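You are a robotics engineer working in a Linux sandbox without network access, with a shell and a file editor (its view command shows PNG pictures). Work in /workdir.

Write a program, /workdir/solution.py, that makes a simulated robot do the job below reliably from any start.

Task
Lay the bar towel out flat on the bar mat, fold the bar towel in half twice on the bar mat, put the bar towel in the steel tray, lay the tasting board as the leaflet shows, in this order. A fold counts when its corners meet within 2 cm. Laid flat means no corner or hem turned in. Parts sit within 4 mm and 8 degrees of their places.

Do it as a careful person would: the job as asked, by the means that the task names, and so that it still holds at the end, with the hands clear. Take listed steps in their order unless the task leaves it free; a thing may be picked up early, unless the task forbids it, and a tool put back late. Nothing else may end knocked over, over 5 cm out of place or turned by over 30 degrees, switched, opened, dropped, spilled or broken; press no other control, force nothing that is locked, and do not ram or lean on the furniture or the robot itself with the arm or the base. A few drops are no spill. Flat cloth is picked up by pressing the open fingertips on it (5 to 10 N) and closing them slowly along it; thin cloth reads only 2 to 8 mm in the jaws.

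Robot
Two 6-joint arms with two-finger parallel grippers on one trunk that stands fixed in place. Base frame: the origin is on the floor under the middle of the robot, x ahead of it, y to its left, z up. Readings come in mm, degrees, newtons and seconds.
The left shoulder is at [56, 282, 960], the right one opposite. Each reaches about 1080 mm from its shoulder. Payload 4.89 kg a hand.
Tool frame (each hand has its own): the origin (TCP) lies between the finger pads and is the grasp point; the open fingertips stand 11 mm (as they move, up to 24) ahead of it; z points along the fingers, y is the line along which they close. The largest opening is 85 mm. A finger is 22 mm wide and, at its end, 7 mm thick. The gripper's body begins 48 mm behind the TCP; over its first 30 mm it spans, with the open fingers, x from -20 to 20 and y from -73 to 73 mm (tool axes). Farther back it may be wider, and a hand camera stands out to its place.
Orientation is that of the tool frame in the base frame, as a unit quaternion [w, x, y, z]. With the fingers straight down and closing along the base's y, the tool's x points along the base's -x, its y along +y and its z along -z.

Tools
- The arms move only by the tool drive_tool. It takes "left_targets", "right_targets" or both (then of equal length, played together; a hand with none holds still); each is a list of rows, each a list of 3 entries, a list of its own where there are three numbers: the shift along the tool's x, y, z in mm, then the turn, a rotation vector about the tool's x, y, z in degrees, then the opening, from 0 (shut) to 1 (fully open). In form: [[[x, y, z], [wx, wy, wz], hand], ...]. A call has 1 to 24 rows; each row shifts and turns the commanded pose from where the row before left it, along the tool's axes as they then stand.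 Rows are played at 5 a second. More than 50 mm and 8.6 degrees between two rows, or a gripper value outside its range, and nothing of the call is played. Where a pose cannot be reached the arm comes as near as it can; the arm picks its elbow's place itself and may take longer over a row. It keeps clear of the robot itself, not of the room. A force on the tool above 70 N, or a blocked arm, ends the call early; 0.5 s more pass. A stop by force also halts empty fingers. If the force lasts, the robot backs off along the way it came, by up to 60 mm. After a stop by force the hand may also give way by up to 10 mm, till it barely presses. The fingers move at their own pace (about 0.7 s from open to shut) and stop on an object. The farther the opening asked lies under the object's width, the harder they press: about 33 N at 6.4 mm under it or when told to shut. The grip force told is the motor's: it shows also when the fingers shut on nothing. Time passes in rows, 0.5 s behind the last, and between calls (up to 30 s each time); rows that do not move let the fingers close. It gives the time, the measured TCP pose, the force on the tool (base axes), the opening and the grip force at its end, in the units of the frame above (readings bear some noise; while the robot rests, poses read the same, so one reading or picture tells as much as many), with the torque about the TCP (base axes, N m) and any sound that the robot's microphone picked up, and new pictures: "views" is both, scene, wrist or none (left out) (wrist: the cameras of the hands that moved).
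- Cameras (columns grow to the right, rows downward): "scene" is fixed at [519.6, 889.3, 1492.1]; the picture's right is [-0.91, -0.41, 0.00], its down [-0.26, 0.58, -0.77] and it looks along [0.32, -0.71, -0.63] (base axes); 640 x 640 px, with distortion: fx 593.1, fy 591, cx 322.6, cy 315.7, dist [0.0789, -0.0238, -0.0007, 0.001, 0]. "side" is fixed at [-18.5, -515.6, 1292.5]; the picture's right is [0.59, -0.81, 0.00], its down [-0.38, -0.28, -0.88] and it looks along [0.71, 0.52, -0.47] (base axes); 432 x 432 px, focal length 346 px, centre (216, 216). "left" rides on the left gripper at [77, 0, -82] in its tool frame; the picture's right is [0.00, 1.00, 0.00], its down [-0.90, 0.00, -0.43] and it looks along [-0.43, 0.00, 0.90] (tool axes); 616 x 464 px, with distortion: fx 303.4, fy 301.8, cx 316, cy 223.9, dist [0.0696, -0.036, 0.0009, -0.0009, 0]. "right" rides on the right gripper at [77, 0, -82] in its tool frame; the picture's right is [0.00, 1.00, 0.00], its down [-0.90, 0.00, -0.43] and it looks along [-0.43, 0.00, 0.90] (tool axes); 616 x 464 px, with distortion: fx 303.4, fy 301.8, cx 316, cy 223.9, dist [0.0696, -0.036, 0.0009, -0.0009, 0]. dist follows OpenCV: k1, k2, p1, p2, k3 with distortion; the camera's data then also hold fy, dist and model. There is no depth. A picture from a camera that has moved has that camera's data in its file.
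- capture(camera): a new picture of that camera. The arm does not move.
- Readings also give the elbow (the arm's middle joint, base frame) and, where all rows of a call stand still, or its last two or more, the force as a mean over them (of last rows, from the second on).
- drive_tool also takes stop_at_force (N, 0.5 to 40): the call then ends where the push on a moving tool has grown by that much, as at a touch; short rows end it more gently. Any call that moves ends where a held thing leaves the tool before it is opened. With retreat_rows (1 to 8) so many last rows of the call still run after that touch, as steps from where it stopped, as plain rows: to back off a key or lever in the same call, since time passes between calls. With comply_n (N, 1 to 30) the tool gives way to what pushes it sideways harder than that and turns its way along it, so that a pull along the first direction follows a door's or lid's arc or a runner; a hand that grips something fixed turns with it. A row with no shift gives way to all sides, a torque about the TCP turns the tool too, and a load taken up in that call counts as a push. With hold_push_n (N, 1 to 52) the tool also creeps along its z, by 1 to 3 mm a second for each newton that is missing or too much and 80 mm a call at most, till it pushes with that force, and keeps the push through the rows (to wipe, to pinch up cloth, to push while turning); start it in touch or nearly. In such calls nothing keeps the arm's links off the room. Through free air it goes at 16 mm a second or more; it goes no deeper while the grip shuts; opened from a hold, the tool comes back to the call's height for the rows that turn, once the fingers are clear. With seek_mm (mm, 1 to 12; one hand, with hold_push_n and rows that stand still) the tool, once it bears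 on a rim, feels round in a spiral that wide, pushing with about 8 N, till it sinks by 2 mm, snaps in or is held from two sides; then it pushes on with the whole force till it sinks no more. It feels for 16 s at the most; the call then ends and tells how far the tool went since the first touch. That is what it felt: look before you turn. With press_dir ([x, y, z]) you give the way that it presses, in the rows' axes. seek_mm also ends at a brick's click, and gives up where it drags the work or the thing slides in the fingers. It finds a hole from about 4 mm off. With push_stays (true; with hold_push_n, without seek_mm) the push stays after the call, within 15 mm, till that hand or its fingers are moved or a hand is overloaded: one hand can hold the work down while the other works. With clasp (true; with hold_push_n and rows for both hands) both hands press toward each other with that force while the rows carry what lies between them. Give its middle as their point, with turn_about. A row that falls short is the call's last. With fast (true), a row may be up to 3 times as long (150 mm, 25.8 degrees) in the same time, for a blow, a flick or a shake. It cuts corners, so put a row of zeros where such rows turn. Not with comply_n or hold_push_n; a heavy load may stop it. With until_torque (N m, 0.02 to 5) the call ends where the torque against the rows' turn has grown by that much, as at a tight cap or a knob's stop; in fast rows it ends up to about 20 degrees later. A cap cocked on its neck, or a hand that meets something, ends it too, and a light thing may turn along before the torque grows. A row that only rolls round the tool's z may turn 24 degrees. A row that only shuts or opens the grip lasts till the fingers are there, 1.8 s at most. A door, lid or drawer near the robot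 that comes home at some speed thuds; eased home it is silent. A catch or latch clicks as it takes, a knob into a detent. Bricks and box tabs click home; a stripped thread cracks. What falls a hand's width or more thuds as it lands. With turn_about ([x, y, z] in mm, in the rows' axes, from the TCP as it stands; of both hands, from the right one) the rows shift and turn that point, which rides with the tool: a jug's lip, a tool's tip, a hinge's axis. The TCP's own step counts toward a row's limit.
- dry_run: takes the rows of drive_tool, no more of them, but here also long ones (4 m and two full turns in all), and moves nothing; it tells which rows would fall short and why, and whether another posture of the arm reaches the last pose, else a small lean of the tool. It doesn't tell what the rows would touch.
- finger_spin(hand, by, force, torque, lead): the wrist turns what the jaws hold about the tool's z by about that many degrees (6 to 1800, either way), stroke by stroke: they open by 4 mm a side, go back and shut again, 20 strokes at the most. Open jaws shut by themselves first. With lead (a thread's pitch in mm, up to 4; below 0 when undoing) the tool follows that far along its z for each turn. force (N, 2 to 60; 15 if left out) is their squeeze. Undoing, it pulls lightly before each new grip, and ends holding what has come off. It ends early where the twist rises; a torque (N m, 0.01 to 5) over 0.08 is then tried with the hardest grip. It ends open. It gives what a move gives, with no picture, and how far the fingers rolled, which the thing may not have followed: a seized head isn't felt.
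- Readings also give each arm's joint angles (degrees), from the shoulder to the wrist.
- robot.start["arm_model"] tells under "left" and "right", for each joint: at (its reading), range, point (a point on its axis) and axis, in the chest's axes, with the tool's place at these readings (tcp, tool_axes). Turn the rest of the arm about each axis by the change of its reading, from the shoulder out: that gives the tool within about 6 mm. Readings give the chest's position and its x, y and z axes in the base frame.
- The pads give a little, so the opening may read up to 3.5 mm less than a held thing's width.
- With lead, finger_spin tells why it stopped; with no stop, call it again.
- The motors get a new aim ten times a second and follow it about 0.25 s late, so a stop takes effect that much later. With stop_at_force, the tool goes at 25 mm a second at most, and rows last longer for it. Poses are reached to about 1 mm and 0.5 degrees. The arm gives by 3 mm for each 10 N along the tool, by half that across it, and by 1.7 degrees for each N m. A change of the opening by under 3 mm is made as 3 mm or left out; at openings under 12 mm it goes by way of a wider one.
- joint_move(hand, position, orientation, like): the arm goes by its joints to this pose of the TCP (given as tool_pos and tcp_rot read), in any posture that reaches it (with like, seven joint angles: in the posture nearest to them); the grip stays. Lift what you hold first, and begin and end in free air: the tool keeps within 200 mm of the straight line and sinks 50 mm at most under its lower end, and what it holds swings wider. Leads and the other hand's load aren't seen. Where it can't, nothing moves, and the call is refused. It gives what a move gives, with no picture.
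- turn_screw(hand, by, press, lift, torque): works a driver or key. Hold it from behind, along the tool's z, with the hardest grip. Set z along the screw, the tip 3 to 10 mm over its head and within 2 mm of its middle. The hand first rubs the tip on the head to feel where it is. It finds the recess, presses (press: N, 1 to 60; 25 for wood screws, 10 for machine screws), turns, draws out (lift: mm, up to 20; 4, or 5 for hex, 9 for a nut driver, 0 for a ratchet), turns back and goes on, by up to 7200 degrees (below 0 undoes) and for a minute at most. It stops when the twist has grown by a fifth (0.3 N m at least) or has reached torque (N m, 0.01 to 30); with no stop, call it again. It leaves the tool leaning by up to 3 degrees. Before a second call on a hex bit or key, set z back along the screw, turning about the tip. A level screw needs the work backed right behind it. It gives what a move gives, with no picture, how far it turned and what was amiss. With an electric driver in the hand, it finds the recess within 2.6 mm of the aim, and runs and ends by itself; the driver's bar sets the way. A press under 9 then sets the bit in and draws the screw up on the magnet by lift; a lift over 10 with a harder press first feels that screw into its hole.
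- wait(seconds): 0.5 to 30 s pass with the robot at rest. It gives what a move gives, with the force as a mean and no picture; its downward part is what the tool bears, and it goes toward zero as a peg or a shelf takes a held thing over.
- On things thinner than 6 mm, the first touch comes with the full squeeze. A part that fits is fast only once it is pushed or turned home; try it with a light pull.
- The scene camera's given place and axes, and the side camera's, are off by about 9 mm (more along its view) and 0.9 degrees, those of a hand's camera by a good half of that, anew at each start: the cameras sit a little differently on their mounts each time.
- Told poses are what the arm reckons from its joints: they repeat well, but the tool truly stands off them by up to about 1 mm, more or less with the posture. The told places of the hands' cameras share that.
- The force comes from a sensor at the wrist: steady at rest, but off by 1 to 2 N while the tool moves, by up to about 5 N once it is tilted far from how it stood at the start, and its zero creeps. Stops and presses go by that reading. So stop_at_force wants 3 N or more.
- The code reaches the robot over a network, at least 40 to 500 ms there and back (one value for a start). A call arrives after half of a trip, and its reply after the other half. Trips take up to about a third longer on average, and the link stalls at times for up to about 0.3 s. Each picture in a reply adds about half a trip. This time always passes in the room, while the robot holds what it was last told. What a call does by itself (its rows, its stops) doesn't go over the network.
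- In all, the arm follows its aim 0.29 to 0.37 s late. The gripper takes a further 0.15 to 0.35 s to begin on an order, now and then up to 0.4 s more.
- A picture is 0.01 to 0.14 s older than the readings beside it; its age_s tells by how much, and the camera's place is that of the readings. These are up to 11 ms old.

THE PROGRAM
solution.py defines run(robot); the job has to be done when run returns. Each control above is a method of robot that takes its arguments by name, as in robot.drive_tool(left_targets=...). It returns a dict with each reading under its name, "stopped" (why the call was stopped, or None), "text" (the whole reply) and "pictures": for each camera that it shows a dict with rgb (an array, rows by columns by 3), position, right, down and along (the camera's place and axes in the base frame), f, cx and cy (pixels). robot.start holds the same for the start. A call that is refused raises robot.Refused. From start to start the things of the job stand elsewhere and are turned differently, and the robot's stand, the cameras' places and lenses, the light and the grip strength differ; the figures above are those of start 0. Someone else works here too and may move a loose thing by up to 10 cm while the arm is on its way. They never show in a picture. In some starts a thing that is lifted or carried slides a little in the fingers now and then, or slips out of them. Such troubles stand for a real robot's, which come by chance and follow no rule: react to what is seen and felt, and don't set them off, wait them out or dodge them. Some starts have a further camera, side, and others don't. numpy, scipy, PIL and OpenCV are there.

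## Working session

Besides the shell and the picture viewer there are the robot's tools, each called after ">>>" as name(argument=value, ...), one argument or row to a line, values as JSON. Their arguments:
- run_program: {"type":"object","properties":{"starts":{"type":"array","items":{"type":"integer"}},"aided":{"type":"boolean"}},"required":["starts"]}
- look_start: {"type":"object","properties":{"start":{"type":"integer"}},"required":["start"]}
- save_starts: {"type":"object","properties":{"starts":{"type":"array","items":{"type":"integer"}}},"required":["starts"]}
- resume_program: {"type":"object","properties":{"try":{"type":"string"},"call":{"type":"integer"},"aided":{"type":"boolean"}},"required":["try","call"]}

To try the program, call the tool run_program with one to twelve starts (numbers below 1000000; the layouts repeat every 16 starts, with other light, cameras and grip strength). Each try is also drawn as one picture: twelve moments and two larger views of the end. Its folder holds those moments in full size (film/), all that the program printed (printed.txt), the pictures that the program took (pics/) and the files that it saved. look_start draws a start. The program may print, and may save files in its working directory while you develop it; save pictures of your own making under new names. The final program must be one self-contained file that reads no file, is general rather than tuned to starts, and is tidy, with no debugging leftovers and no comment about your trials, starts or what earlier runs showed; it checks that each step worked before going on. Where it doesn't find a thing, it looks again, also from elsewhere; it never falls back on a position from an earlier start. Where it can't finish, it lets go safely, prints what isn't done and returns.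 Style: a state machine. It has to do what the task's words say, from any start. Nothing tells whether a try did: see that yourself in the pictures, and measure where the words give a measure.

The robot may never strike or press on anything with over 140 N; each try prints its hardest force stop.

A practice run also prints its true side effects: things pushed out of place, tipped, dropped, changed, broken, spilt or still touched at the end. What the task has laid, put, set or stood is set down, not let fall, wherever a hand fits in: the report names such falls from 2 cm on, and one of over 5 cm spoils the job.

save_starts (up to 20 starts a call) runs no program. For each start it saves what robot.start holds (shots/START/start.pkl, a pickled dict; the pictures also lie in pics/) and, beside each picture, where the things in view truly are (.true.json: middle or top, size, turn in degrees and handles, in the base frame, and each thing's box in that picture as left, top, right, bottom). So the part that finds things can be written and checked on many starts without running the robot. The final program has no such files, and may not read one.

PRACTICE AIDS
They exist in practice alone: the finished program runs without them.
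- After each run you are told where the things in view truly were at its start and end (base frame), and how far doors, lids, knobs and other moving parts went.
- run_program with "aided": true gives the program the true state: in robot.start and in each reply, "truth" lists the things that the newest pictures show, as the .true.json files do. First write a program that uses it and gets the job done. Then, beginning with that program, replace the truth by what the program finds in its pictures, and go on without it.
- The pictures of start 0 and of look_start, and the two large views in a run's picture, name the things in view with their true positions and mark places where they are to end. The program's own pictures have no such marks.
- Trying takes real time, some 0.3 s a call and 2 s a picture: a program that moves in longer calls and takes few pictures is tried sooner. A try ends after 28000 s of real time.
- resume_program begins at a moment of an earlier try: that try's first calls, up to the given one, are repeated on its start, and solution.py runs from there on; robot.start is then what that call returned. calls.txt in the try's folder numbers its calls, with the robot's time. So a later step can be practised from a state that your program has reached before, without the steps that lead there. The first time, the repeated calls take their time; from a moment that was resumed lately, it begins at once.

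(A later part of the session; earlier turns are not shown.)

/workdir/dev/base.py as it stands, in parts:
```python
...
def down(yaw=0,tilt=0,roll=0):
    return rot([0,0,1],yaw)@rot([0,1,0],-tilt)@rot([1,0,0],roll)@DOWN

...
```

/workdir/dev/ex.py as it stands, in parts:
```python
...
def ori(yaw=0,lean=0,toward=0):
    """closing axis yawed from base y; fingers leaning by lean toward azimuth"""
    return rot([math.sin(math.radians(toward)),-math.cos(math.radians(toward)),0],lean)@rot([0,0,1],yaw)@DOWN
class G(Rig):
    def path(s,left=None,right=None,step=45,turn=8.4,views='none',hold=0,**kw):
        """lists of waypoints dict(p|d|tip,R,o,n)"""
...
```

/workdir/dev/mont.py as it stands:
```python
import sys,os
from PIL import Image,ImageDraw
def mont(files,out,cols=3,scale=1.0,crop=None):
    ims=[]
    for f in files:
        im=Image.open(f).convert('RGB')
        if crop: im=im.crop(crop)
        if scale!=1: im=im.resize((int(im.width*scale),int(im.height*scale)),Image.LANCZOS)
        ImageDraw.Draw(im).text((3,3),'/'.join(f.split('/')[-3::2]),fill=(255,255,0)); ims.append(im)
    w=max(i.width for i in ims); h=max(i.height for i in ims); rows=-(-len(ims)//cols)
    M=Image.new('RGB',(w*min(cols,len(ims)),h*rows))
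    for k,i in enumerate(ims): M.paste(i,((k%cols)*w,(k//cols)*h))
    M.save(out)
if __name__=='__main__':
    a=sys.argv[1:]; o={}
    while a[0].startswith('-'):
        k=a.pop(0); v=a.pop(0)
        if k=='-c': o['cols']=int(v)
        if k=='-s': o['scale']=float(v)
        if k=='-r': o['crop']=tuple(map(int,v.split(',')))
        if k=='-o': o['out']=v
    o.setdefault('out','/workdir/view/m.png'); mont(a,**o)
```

```bash
cd /workdir; cat runs/008_start30/log.txt; python3 dev/mont.py -c 4 -s 0.6 $(ls runs/008_start30/pics/*_right.png | tail -12)
```

```text
stretch  t106 l[895. 154. 747.] o0.0 F[-0. -4.  4.] r[ 884. -158.  746.] o0.0 F[0. 4. 4.] [911 159 745] [663 149 745] [ 666 -179 745] [ 902 -166 745] 0.99 753.0
look     t111 l[642. 260. 978.] o85.2 F[ 0. -0.  0.] r[ 740.  -50. 1027.] o85.2 F[ 0.  0. -0.] [913 156 745] [663 149 745] [ 666 -179 745] [ 901 -164 745] 0.99 753.0
pinch    t124 l[788. 139. 747.] o2.4 F[-1. -0.  6.] r[ 784. -157.  746.] o0.0 F[1. 2. 6.] [900 156 745] [677 152 745] [ 665 -181 745] [ 898 -163 745] 0.94 761.0
   !! ['stopped in row 3 (right hand): the held thing left the tool; the commanded pose is now the measured one']
hang     t125 l[775. 138. 808.] o2.4 F[ 0. -0. -0.] r[ 774. -159.  808.] o0.0 F[ 0. -0. -0.] [857 170 745] [688 157 745] [ 663 -177 745] [ 901 -147 745] 0.87 821.0
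laid     t129 l[849. 138. 753.] o2.4 F[-0. -0.  1.] r[ 850. -158.  752.] o0.0 F[ 0.  0. -1.] [760 190 756] [755 170 749] [ 662 -147 745] [889 -90 745] 0.61 771.0
look     t139 l[641. 260. 976.] o85.2 F[-0. -0. -0.] r[ 740.  -50. 1027.] o85.2 F[ 0.  0. -1.] [759 190 755] [752 169 750] [ 662 -147 745] [889 -90 745] 0.61 772.0
pinch    t149 l[640. 260. 977.] o85.2 F[ 0. -0. -0.] r[817.  31. 747.] o3.2 F[2. 2. 8.] [772 184 745] [758 163 745] [ 677 -133 745] [889 -89 745] 0.56 772.0
hang2    t152 l[640. 260. 977.] o85.2 F[ 0. -0.  0.] r[ 790. -111.  925.] o2.8 F[ 0.  0. -0.] [754 -58 779] [753 -49 804] [724 -96 749] [ 784 -101 757] 0.13 947.0
laid2    t156 l[640. 260. 977.] o85.2 F[-0.  0.  0.] r[790.  80. 756.] o3.2 F[0. 0. 0.] [757 -27 745] [743  8 747] [ 741 -104 745] [778 -85 745] 0.23 791.0
look     t161 l[640. 260. 977.] o85.2 F[0. 0. 0.] r[ 739.  -49. 1027.] o85.2 F[0. 0. 0.] [757 -26 745] [743  8 746] [ 740 -104 745] [778 -85 745] 0.24 789.0
real 176.38968706130981
```

View /workdir/view/m.png

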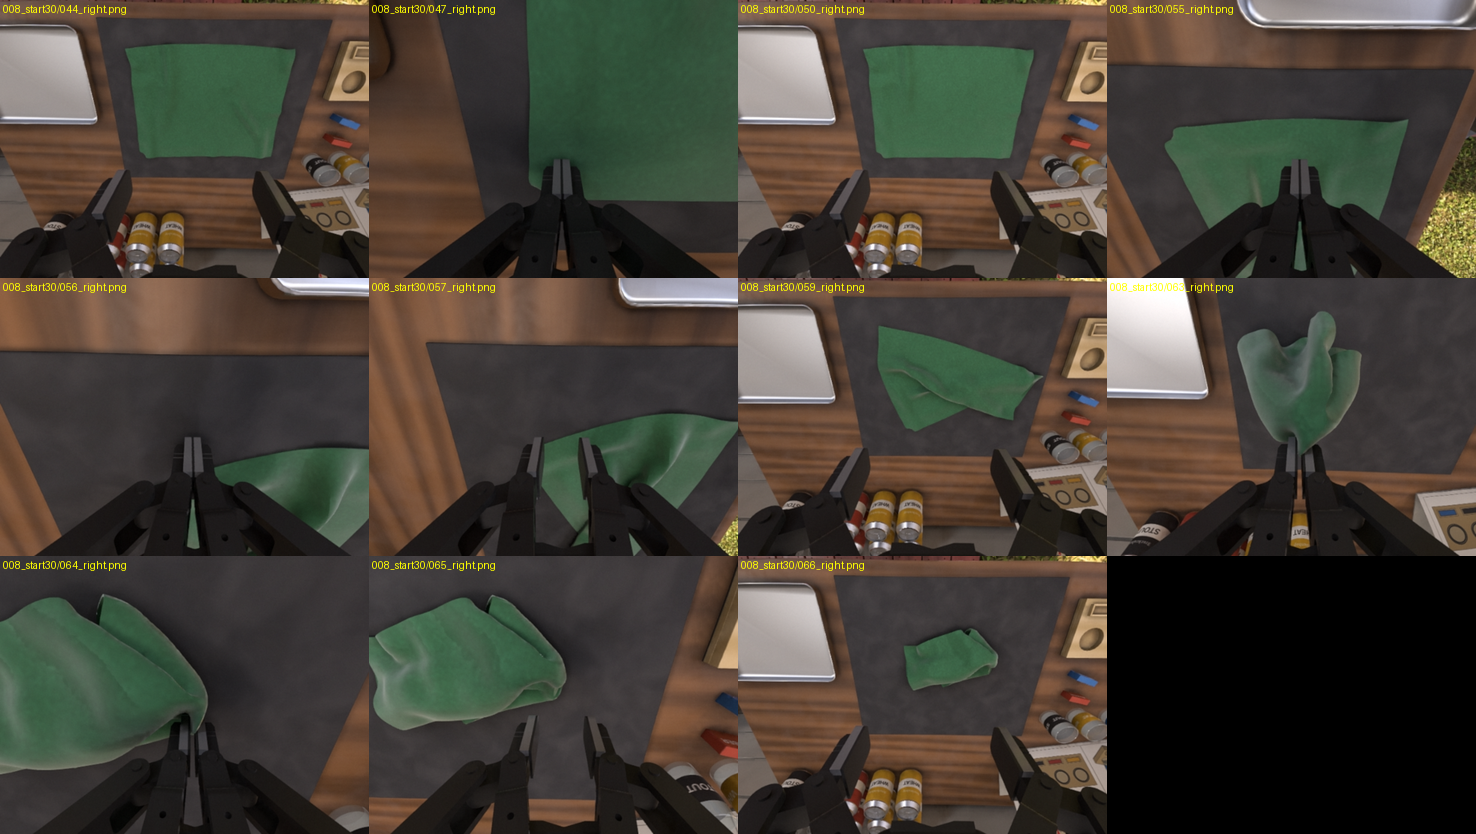

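```bash
cd /workdir && python3 - <<'EOF'
from PIL import Image, ImageOps
import numpy as np
d='runs/008_start30/pics/'
a=Image.open(d+'055_right.png').crop((80,170,560,330)).resize((1440,480),Image.LANCZOS)
b=Image.open(d+'050_right.png').crop((190,60,510,280)).resize((960,660),Image.LANCZOS)
c=Image.open(d+'055_left.png').resize((480,361))
M=Image.new('RGB',(1440,1140)); M.paste(a,(0,0)); M.paste(b,(0,480)); M.paste(c,(960,480))
M=Image.fromarray(np.clip(np.array(M)*1.5,0,255).astype('uint8')); M.save('view/m.png')
EOF
```

```text
(no output)
```

View /workdir/view/m.png

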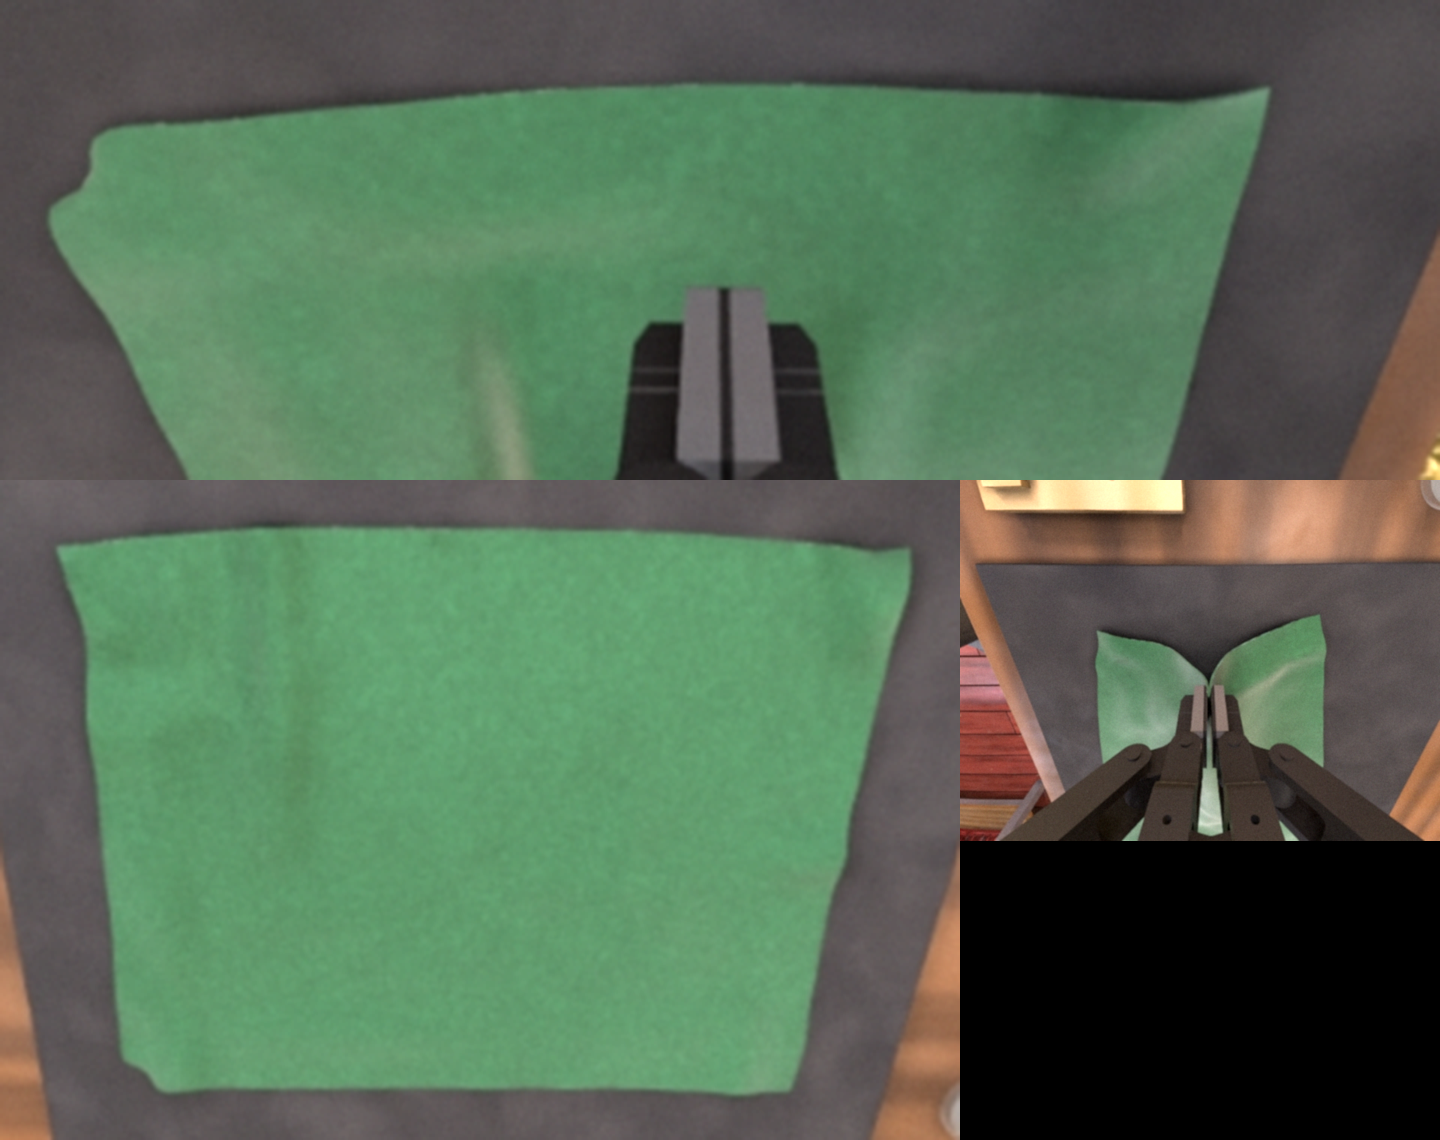

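```bash
cd /workdir && cat runs/008_start30/pics/050_right.json; echo; ls runs/008_start30/pics | tail -5; ls runs/004_start16/pics | grep png | tr '\n' ' '; echo; cat runs/004_start16/log.txt | cut -c1-220; ls runs/005_start30/pics | grep png | tr '\n' ' '; cat runs/005_start30/log.txt | cut -c1-220; ls pics | head
```

```text
{"position": [663.0, -50.5, 1131.5], "right": [0.001, 1.0, -0.0015], "down": [0.9027, -0.0002, 0.4302], "along": [0.4302, -0.0017, -0.9027], "f": 303.4, "cx": 316.0, "cy": 223.9, "fy": 301.8, "dist": [0.0696, -0.036, 0.0009, -0.0009, 0], "model": "radial", "age_s": 0.045}
065_right.png
066_left.json
066_left.png
066_right.json
066_right.png
000_left.png 000_right.png 000_scene.png 000_side.png 006_left.png 006_right.png 012_left.png 012_right.png 012_scene.png 014_left.png 014_scene.png 019_left.png 019_right.png 019_scene.png 022_left.png 022_right.png 022_scene.png 
across 0 O 32 natural 0
pinch    t12 l[ 520.  420. 1026.] o85.2 F[-0. -0. -0.] r[ 894. -292.  743.] o6.0 F[1. 0. 7.] [ 884 -363 741] [ 950 -430 759] [ 984 -422 746] [ 885 -280 740] 0.19 800.0
hang     t17 l[ 520.  420. 1026.] o85.2 F[ 0. -0.  0.] r[ 762.  100. 1149.] o1.9 F[-0.  1.  1.] [797 116 844] [773 54 759] [739 47 939] [ 771 110 1139] 0.15 1154.0
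kite     t22 l[ 700.  201. 1058.] o85.2 F[0. 0. 0.] r[ 760. -229.  850.] o1.9 F[-0.  1.  1.] [822 -5 751] [774 70 748] [ 735 -144 745] [ 765 -219 837] 0.39 857.0
pinch    t33 l[774.  43. 746.] o6.5 F[-1.  1.  6.] r[ 760. -229.  850.] o1.9 F[0. 0. 0.] [825 -4 746] [775 61 745] [ 735 -144 745] [ 765 -218 837] 0.39 857.0
diag     t36 l[900. 151. 986.] o1.9 F[-0. -0. -1.] r[ 900. -149.  990.] o1.9 F[ 0.  1. -1.] [996 88 804] [904 164 977] [891 -72 792] [ 906 -139 979] 0.43 998.0
taut     t39 l[900. 190. 986.] o1.9 F[ 0. -1. -0.] r[ 900. -190.  990.] o1.9 F[0. 2. 0.] [925 70 818] [904 201 975] [859 -63 822] [ 908 -177 985] 0.37 998.0
W        t43 l[680. 185. 753.] o1.9 F[ 1. -1.  2.] r[ 679. -185.  752.] o1.9 F[1. 1. 1.] [872 71 745] [683 199 745] [811 -65 746] [ 689 -173 749] 0.59 770.0
Wlook    t47 l[ 719.  121. 1056.] o85.2 F[ 0.  0. -1.] r[ 679. -186.  752.] o1.9 F[1. 1. 1.] [871 72 745] [669 197 745] [811 -65 746] [ 689 -173 748] 0.59 770.0
pinch    t58 l[847.  67. 745.] o0.0 F[-2. -1.  7.] r[ 679. -185.  752.] o1.9 F[0. 2. 1.] [855 67 745] [669 197 745] [811 -65 746] [ 689 -173 748] 0.59 769.0
   !! ['stopped in row 3 (left hand): the held thing left the tool; the commanded pose is now the measured one']
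edge     t59 l[847.  67. 843.] o0.0 F[ 0. -0. -0.] r[ 679. -186.  854.] o1.9 F[ 0.  1. -0.] [860 39 745] [659 180 745] [ 790 -103 747] [ 686 -176 842] 0.57 859.0
taut     t62 l[847. 107. 843.] o0.0 F[ 0. -0. -0.] r[ 679. -227.  853.] o1.9 F[0. 1. 0.] [852  5 745] [648 140 745] [ 786 -136 747] [ 686 -216 842] 0.56 859.0
   !! ['left hand out of reach, approached as far as the arm can: row 9 (row 9: joint 3 at its end (1 is at the shoulder); short by 9.0 mm and 0.0 degrees)']
laid     t66 l[933. 252. 902.] o0.0 F[-0.  0. -0.] r[ 796. -245.  889.] o1.9 F[-1.  1.  1.] [899  7 745] [650  6 745] [ 888 -211 745] [ 804 -236 876] 0.56 895.0
look     t70 l[601. 328. 975.] o85.2 F[1. 0. 0.] r[ 739.  -50. 1077.] o85.2 F[ 0. -0. -1.] [899  7 745] [650  6 745] [ 888 -211 747] [ 876 -260 760] 0.63 780.0
real 396.5386745929718
000_left.png 000_right.png 000_scene.png 000_side.png 006_left.png 006_right.png 008_left.png 009_left.png 011_left.png 012_left.png 018_right.png 030_left.png 030_right.png 031_left.png 031_right.png 035_left.png 035_right.png 040_left.png 043_left.png 048_left.png 048_right.png 051_left.png 051_right.png 055_left.png 059_left.png 063_left.png 063_right.png 067_left.png 067_right.png 071_left.png 071_right.png 074_left.png 074_right.png pinch    t12 l[ 560.  330. 1027.] o85.2 F[-0.  0.  0.] r[ 886. -293.  742.] o2.8 F[ 1. -0.  7.] [ 884 -363 741] [ 950 -431 760] [ 989 -421 744] [ 869 -281 741] 0.19 800.0
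hang     t18 l[604.  46. 889.] o85.2 F[-1.  1.  1.] r[ 726.  -97. 1215.] o2.4 F[ 1.  1. -0.] [728 -85 932] [762 -74 874] [ 770 -162 1041] [ 712 -94 1199] 0.13 1228.0
airgrip  t34 l[774. -95. 884.] o0.0 F[-1.  1.  1.] r[ 726.  -97. 1215.] o2.4 F[ 0.  0. -1.] [ 742 -113 934] [785 -98 877] [ 772 -163 1041] [ 712 -94 1199] 0.12 1227.0
airgrip  t39 l[782. -50. 888.] o1.6 F[-1.  1.  1.] r[ 726.  -97. 1215.] o2.4 F[ 0. -0. -0.] [ 734 -113 932] [799 -87 874] [ 752 -166 1041] [ 712 -94 1199] 0.13 1227.0
diag     t42 l[ 900.  164. 1001.] o1.6 F[-0.  0.  0.] r[ 900. -166. 1000.] o2.4 F[ 1.  0. -1.] [863 86 868] [883 147 966] [ 898 -120 826] [ 889 -155 984] 0.19 1029.0
taut     t44 l[ 900.  187. 1002.] o1.6 F[-0. -1.  0.] r[ 900. -189.  999.] o2.8 F[1. 1. 0.] [857 54 874] [890 168 963] [929 -99 838] [ 890 -182 982] 0.2 1019.0
W        t47 l[681. 181. 752.] o1.6 F[1. 0. 2.] r[ 680. -183.  752.] o2.4 F[1. 0. 1.] [822 60 745] [703 165 757] [ 867 -106 745] [ 683 -172 745] 0.51 777.0
Wlook    t52 l[681. 182. 752.] o1.6 F[1. 0. 2.] r[ 720. -120. 1027.] o84.8 F[ 1.  0. -0.] [822 60 745] [703 166 757] [ 865 -106 745] [ 669 -180 745] 0.52 775.0
pinch    t62 l[681. 181. 752.] o1.6 F[ 1. -0.  2.] r[840. -82. 746.] o2.8 F[ 1. -1.  7.] [822 60 745] [707 162 757] [856 -89 745] [ 669 -180 745] 0.5 775.0
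edge     t66 l[ 900.  111. 1029.] o1.6 F[0. 0. 0.] r[ 900. -111. 1030.] o2.4 F[ 1. -1. -0.] [948 136 858] [915 106 996] [ 915 -114 1019] [ 838 -146 816] 0.21 1044.0
taut     t69 l[ 900.  159. 1028.] o1.6 F[-1. -2.  0.] r[ 900. -158. 1030.] o2.4 F[1. 3. 0.] [914 159 850] [920 132 993] [ 915 -162 1019] [ 867 -161 810] 0.2 1043.0
laid     t73 l[661. 154. 752.] o1.6 F[1. 0. 1.] r[ 660. -154.  750.] o2.4 F[1. 1. 1.] [832 164 745] [699 133 750] [ 672 -167 747] [ 850 -170 745] 0.77 764.0
look     t80 l[638. 258. 977.] o85.2 F[ 0.  0. -0.] r[ 740.  -69. 1027.] o85.2 F[-0.  1.  0.] [832 163 745] [700 130 753] [ 682 -187 756] [ 850 -170 745] 0.79 760.0
real 563.0579035282135
TEST 0 l P1 O 35.0 F 4.0 n 10 z747.2 o 2.4 2.4 lift [-29.   0.  30.] after [ 3. -1.  0.]
TEST 0 r P1 O 35.0 F 4.0 n 10 z746.7 o 2.4 2.4 lift [-33.  -2.  28.] after [-28.   6.   0.]
TEST 1 l P2 O 45.0 F 7.0 n 10 z747.1 o 6.4 4.4 lift [ -8. -19.  36.] after [ 6. -8.  0.]
TEST 2 l P1 O 35.0 F 12.0 n 4 z746.5 o 2.4 2.4 lift [-35.   0.  23.] after [-3.  2.  0.]
TEST 2 r P1 O 35.0 F 12.0 n 4 z746.3 o 3.2 2.4 lift [-21.  24.   5.] after [-18.  23.   0.]
TEST 3 l P2 O 35.0 F 4.0 n 4 z746.9 o 2.8 2.8 lift [-13. -16.  34.] after [ 11. -12.   0.]
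TEST 4 l P2 O 35.0 F 4.0 n 4 z746.9 o 2.0 2.0 lift [ -6. -19.  35.] after [5. 1. 0.]
TEST 4 r P2 O 35.0 F 4.0 n 4 z747.7 o 2.8 2.8 lift [-2. 24. 14.] after [ 6. 12.  0.]
TEST 5 l P2 O 45.0 F 7.0 n 4 z746.4 o 2.0 2.0 lift [ -6. -24.  35.] after [2. 1. 0.]
TEST 5 r P2 O 45.0 F 7.0 n 4 z748.7 o 2.8 2.8 lift [-8. 28.  9.] after [-14.  22.   0.]
real 1199.69975233078
```

```bash
cd /workdir && cat > dev/vis.py <<'EOF'
import json, math, numpy as np, cv2
from PIL import Image
class Cam:
    def __init__(s,pic):
        s.rgb=np.asarray(pic['rgb']); s.p=np.array(pic['position'],float)
        s.A=np.array([pic['right'],pic['down'],pic['along']],float)
        s.K=np.array([[pic['f'],0,pic['cx']],[0,pic.get('fy',pic['f']),pic['cy']],[0,0,1.]]); s.dist=np.array(pic.get('dist',[0]*5),float)
    def project(s,P):
        P=np.asarray(P,float); q=(P-s.p)@s.A.T; z=np.maximum(q[...,2],1e-3); x=q[...,0]/z; y=q[...,1]/z
        r2=np.minimum(x*x+y*y,2.2); k1,k2,p1,p2,k3=s.dist; k=1+r2*(k1+r2*(k2+r2*k3))
        xd=x*k+2*p1*x*y+p2*(r2+2*x*x); yd=y*k+p1*(r2+2*y*y)+2*p2*x*y
        return np.stack([s.K[0,0]*xd+s.K[0,2],s.K[1,1]*yd+s.K[1,2]],-1)
    def rays(s,uv):
        uv=np.asarray(uv,float); n=cv2.undistortPointsIter(uv.reshape(-1,1,2),s.K,s.dist,None,None,(3,20,1e-6)).reshape(-1,2)
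        return (np.c_[n,np.ones(len(n))]@s.A).reshape(*uv.shape[:-1],3)
    def on_plane(s,uv,z):
        d=s.rays(uv); return s.p+d*((z-s.p[2])/d[...,2])[...,None]
    def top(s,x0,x1,y0,y1,z=745,mm=1.0,img=None):
        """picture from above: rows run from far (x1) to near, columns from left (y1) to right"""
        X,Y=np.meshgrid(np.arange(x1,x0,-mm),np.arange(y1,y0,-mm),indexing='ij')
        uv=s.project(np.stack([X,Y,np.full(X.shape,float(z))],-1)).astype('float32')
        return cv2.remap(s.rgb if img is None else img,uv[...,0],uv[...,1],cv2.INTER_CUBIC if img is None else cv2.INTER_LINEAR)
def load(f):
    d=json.load(open(f[:-4]+'.json')); d['rgb']=np.array(Image.open(f).convert('RGB')); return Cam(d)
def grid(ims,cols,out='/workdir/view/m.png',scale=1):
    w=max(i.shape[1] for i in ims); h=max(i.shape[0] for i in ims); rows=-(-len(ims)//cols)
    M=np.zeros((h*rows,w*min(cols,len(ims)),3),'uint8')
    for k,i in enumerate(ims):
        if i.ndim==2: i=np.dstack([i]*3)
        M[(k//cols)*h:(k//cols)*h+i.shape[0],(k%cols)*w:(k%cols)*w+i.shape[1]]=i
    if scale!=1: M=cv2.resize(M,None,fx=scale,fy=scale,interpolation=cv2.INTER_AREA if scale<1 else cv2.INTER_CUBIC)
    Image.fromarray(M).save(out)
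def label(im,t,at=(3,12),c=(255,255,0),s=0.42):
    cv2.putText(im,str(t),(int(at[0]),int(at[1])),cv2.FONT_HERSHEY_SIMPLEX,s,c,1,cv2.LINE_AA); return im
EOF
python3 - <<'EOF'
import sys,glob,re
sys.path.insert(0,'dev')
from vis import *
ims=[]
for d in sorted(glob.glob('runs/005_*')):
    fs=sorted(glob.glob(d+'/pics/*_right.png'))
    L=[l for l in open(d+'/log.txt') if l.startswith(('Wlook','look'))]
    cams=[load(f) for f in fs]
    good=[c for c in cams[1:] if c.p[2]>1100 and c.p[2]<1160 and c.p[0]<700 and abs(c.A[2][2]+0.9)<0.02]
    for c,l in list(zip(good,L))[:2]:
        im=c.top(590,990,-260,240,mm=1.3)
        im=np.clip(im*1.3,0,255).astype('uint8')
        for k,m in enumerate(re.findall(r'\[([^\]]*)\]',l)[-4:]):
            x,y,z=map(float,m.split()); p=(int((240-y)/1.3),int((990-x)/1.3)); cv2.circle(im,p,3,(255,0,0),1); label(im,k,(p[0]+4,p[1]),(255,255,255))
        ims.append(label(im,d[-7:]))
grid(ims,4)
EOF
```

```text
(no output)
```

View /workdir/view/m.png

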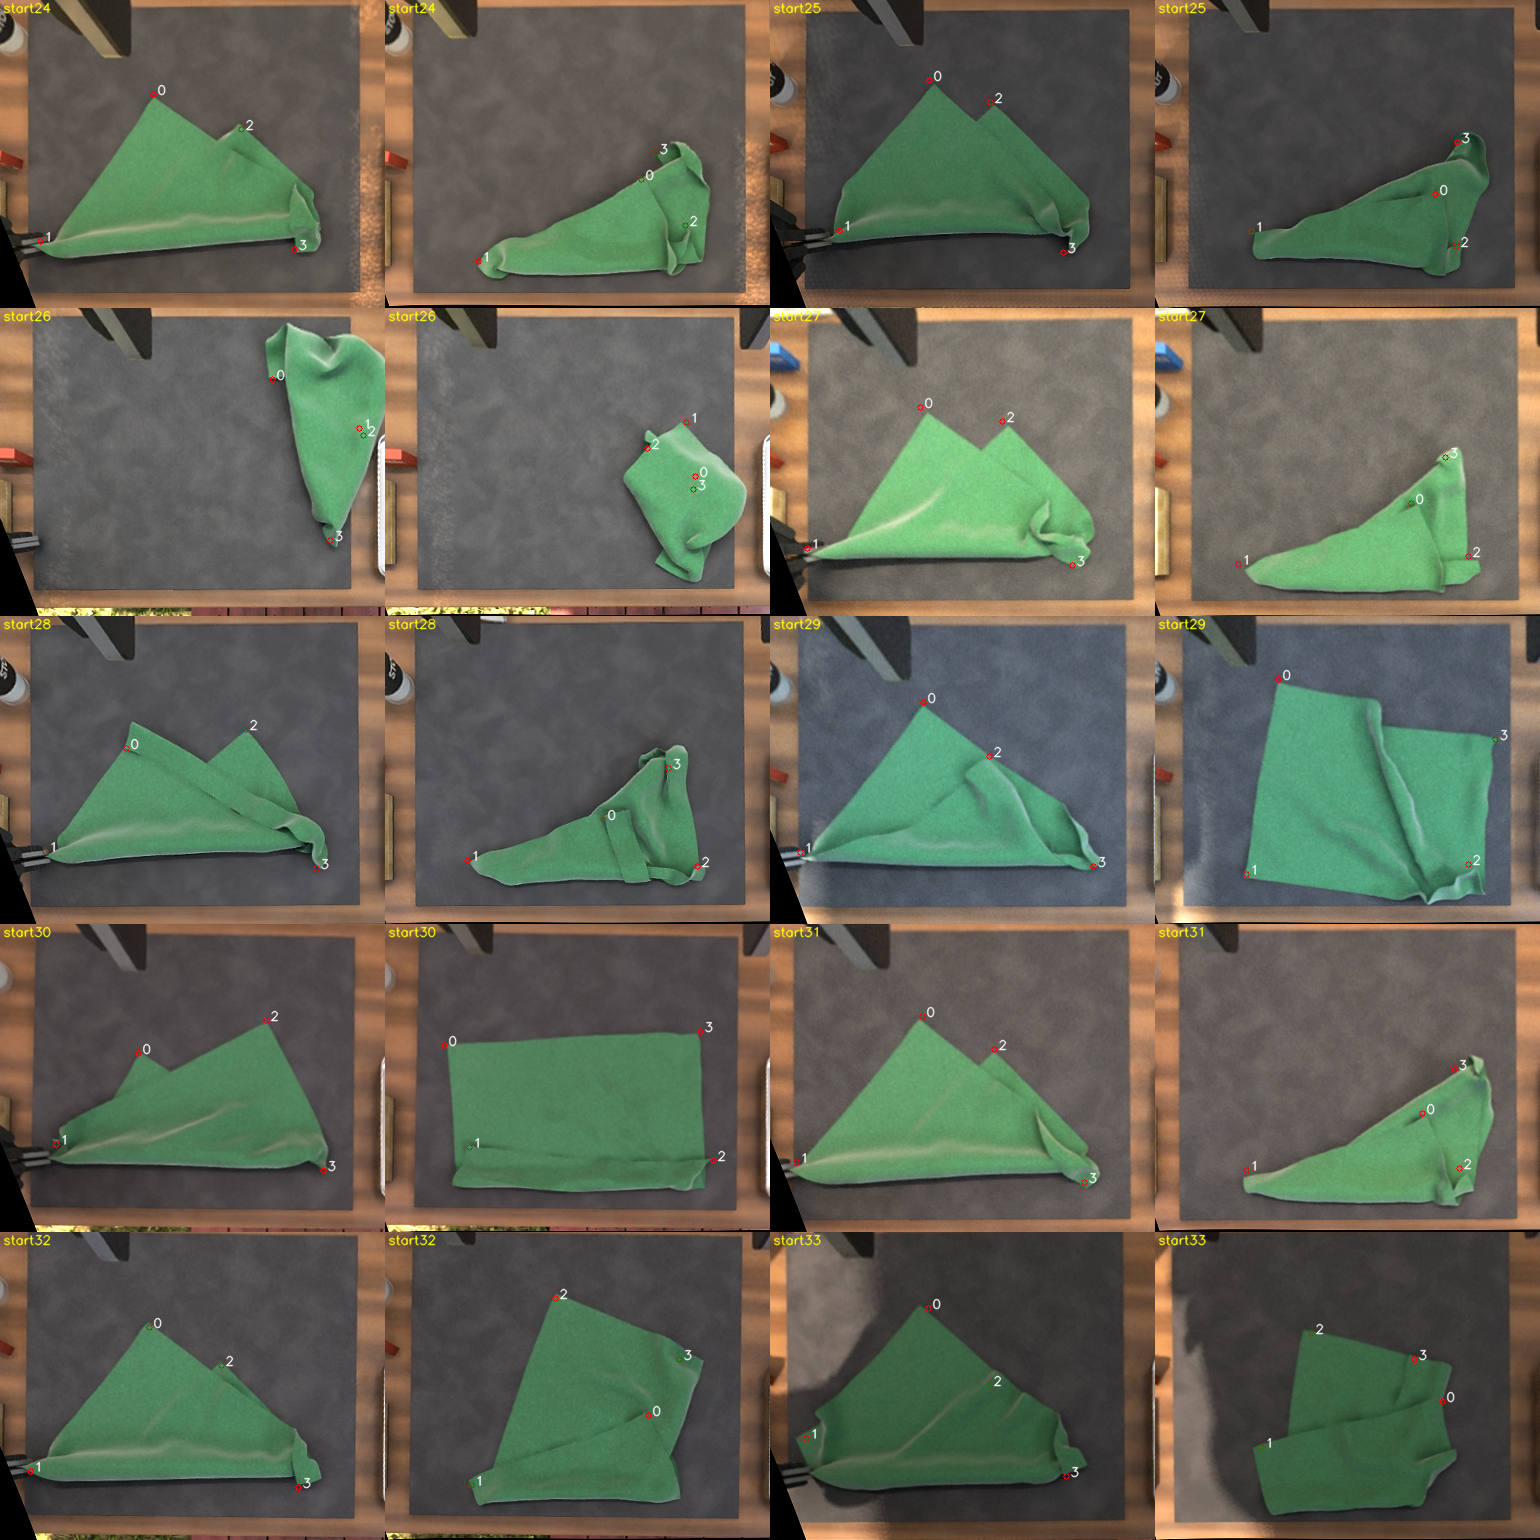

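```bash
cd /workdir && python3 - <<'EOF'
import pickle
s=pickle.load(open('shots/0/start.pkl','rb'))
print(s['arm_model']['left']['range'], s['arm_model']['right']['range'])
print(s['text'][:1500])
EOF
cat > solution.py <<'EOF'
import sys,os,time,pickle
sys.path.insert(0,'/workdir/dev')
from ex import *
def run(robot):
    g=G(robot); T=[]
    def both(f): 
        r=g.path(left=f(1),right=f(-1),views='wrist'); T.append(r.get('truth'))
    both(lambda s:dict(p=[640,300*s,1060],R=down(0,20)))
    both(lambda s:dict(p=[790,280*s,1020],R=down(70*s)))
    both(lambda s:dict(p=[790,280*s,940],R=down(-70*s)))
    both(lambda s:dict(p=[790,400*s,1020],R=ori(0,22,-90*s)))
    both(lambda s:dict(p=[720,130*s,1080],R=down()))
    for p,R in [([860,330,960],down(0,25)),([860,290,930],down()),([860,480,930],down()),([800,400,900],down(0,10)),([700,370,870],down(0,-10)),([720,300,850],down(0,-10)),([720,440,850],down(0,-10))]:
        r=g.path(left=dict(p=p,R=R),views='wrist'); T.append(r.get('truth'))
    pickle.dump(T,open('truth.pkl','wb'))
EOF
```

```text
[[-170.0, 170.0], [-95.0, 112.0], [0.0, 0.0], [2.0, 164.0], [-66.0, 273.0], [-170.0, 170.0], [-175.0, 175.0]] [[-170.0, 170.0], [-95.0, 112.0], [0.0, 0.0], [2.0, 164.0], [-66.0, 273.0], [-170.0, 170.0], [-175.0, 175.0]]
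time: 0.0
left_tool_pos: [575.4, 272.4, 1024.3]
left_tcp_rot: [0.0, 0.0, 1.0, 0.0]
left_ft_force: [0.0, 0.0, 0.0]
left_wrist_torque: [0.0, 0.0, 0.0]
left_opening: 85.1
left_grip_force: 0.0
left_joint angles: [1.5, 6.0, 0.0, 101.2, 107.3, 90.0, 1.5]
left_elbow: [104.0, 412.0, 1383.0]
right_tool_pos: [519.4, -210.1, 1073.3]
right_tcp_rot: [0.0, 0.0, 1.0, 0.0]
right_ft_force: [0.0, 0.0, 0.0]
right_wrist_torque: [0.0, 0.0, 0.0]
right_opening: 85.1
right_grip_force: 0.1
right_joint angles: [9.2, 0.2, 0.0, 100.1, 100.2, 90.0, 9.2]
right_elbow: [60.0, -413.1, 1384.8]
chest position: [0.0, 0.0, 960.3]
chest axes: [[1.0, 0.0, 0.0], [0.0, 1.0, 0.0], [0.0, 0.0, 1.0]]
```

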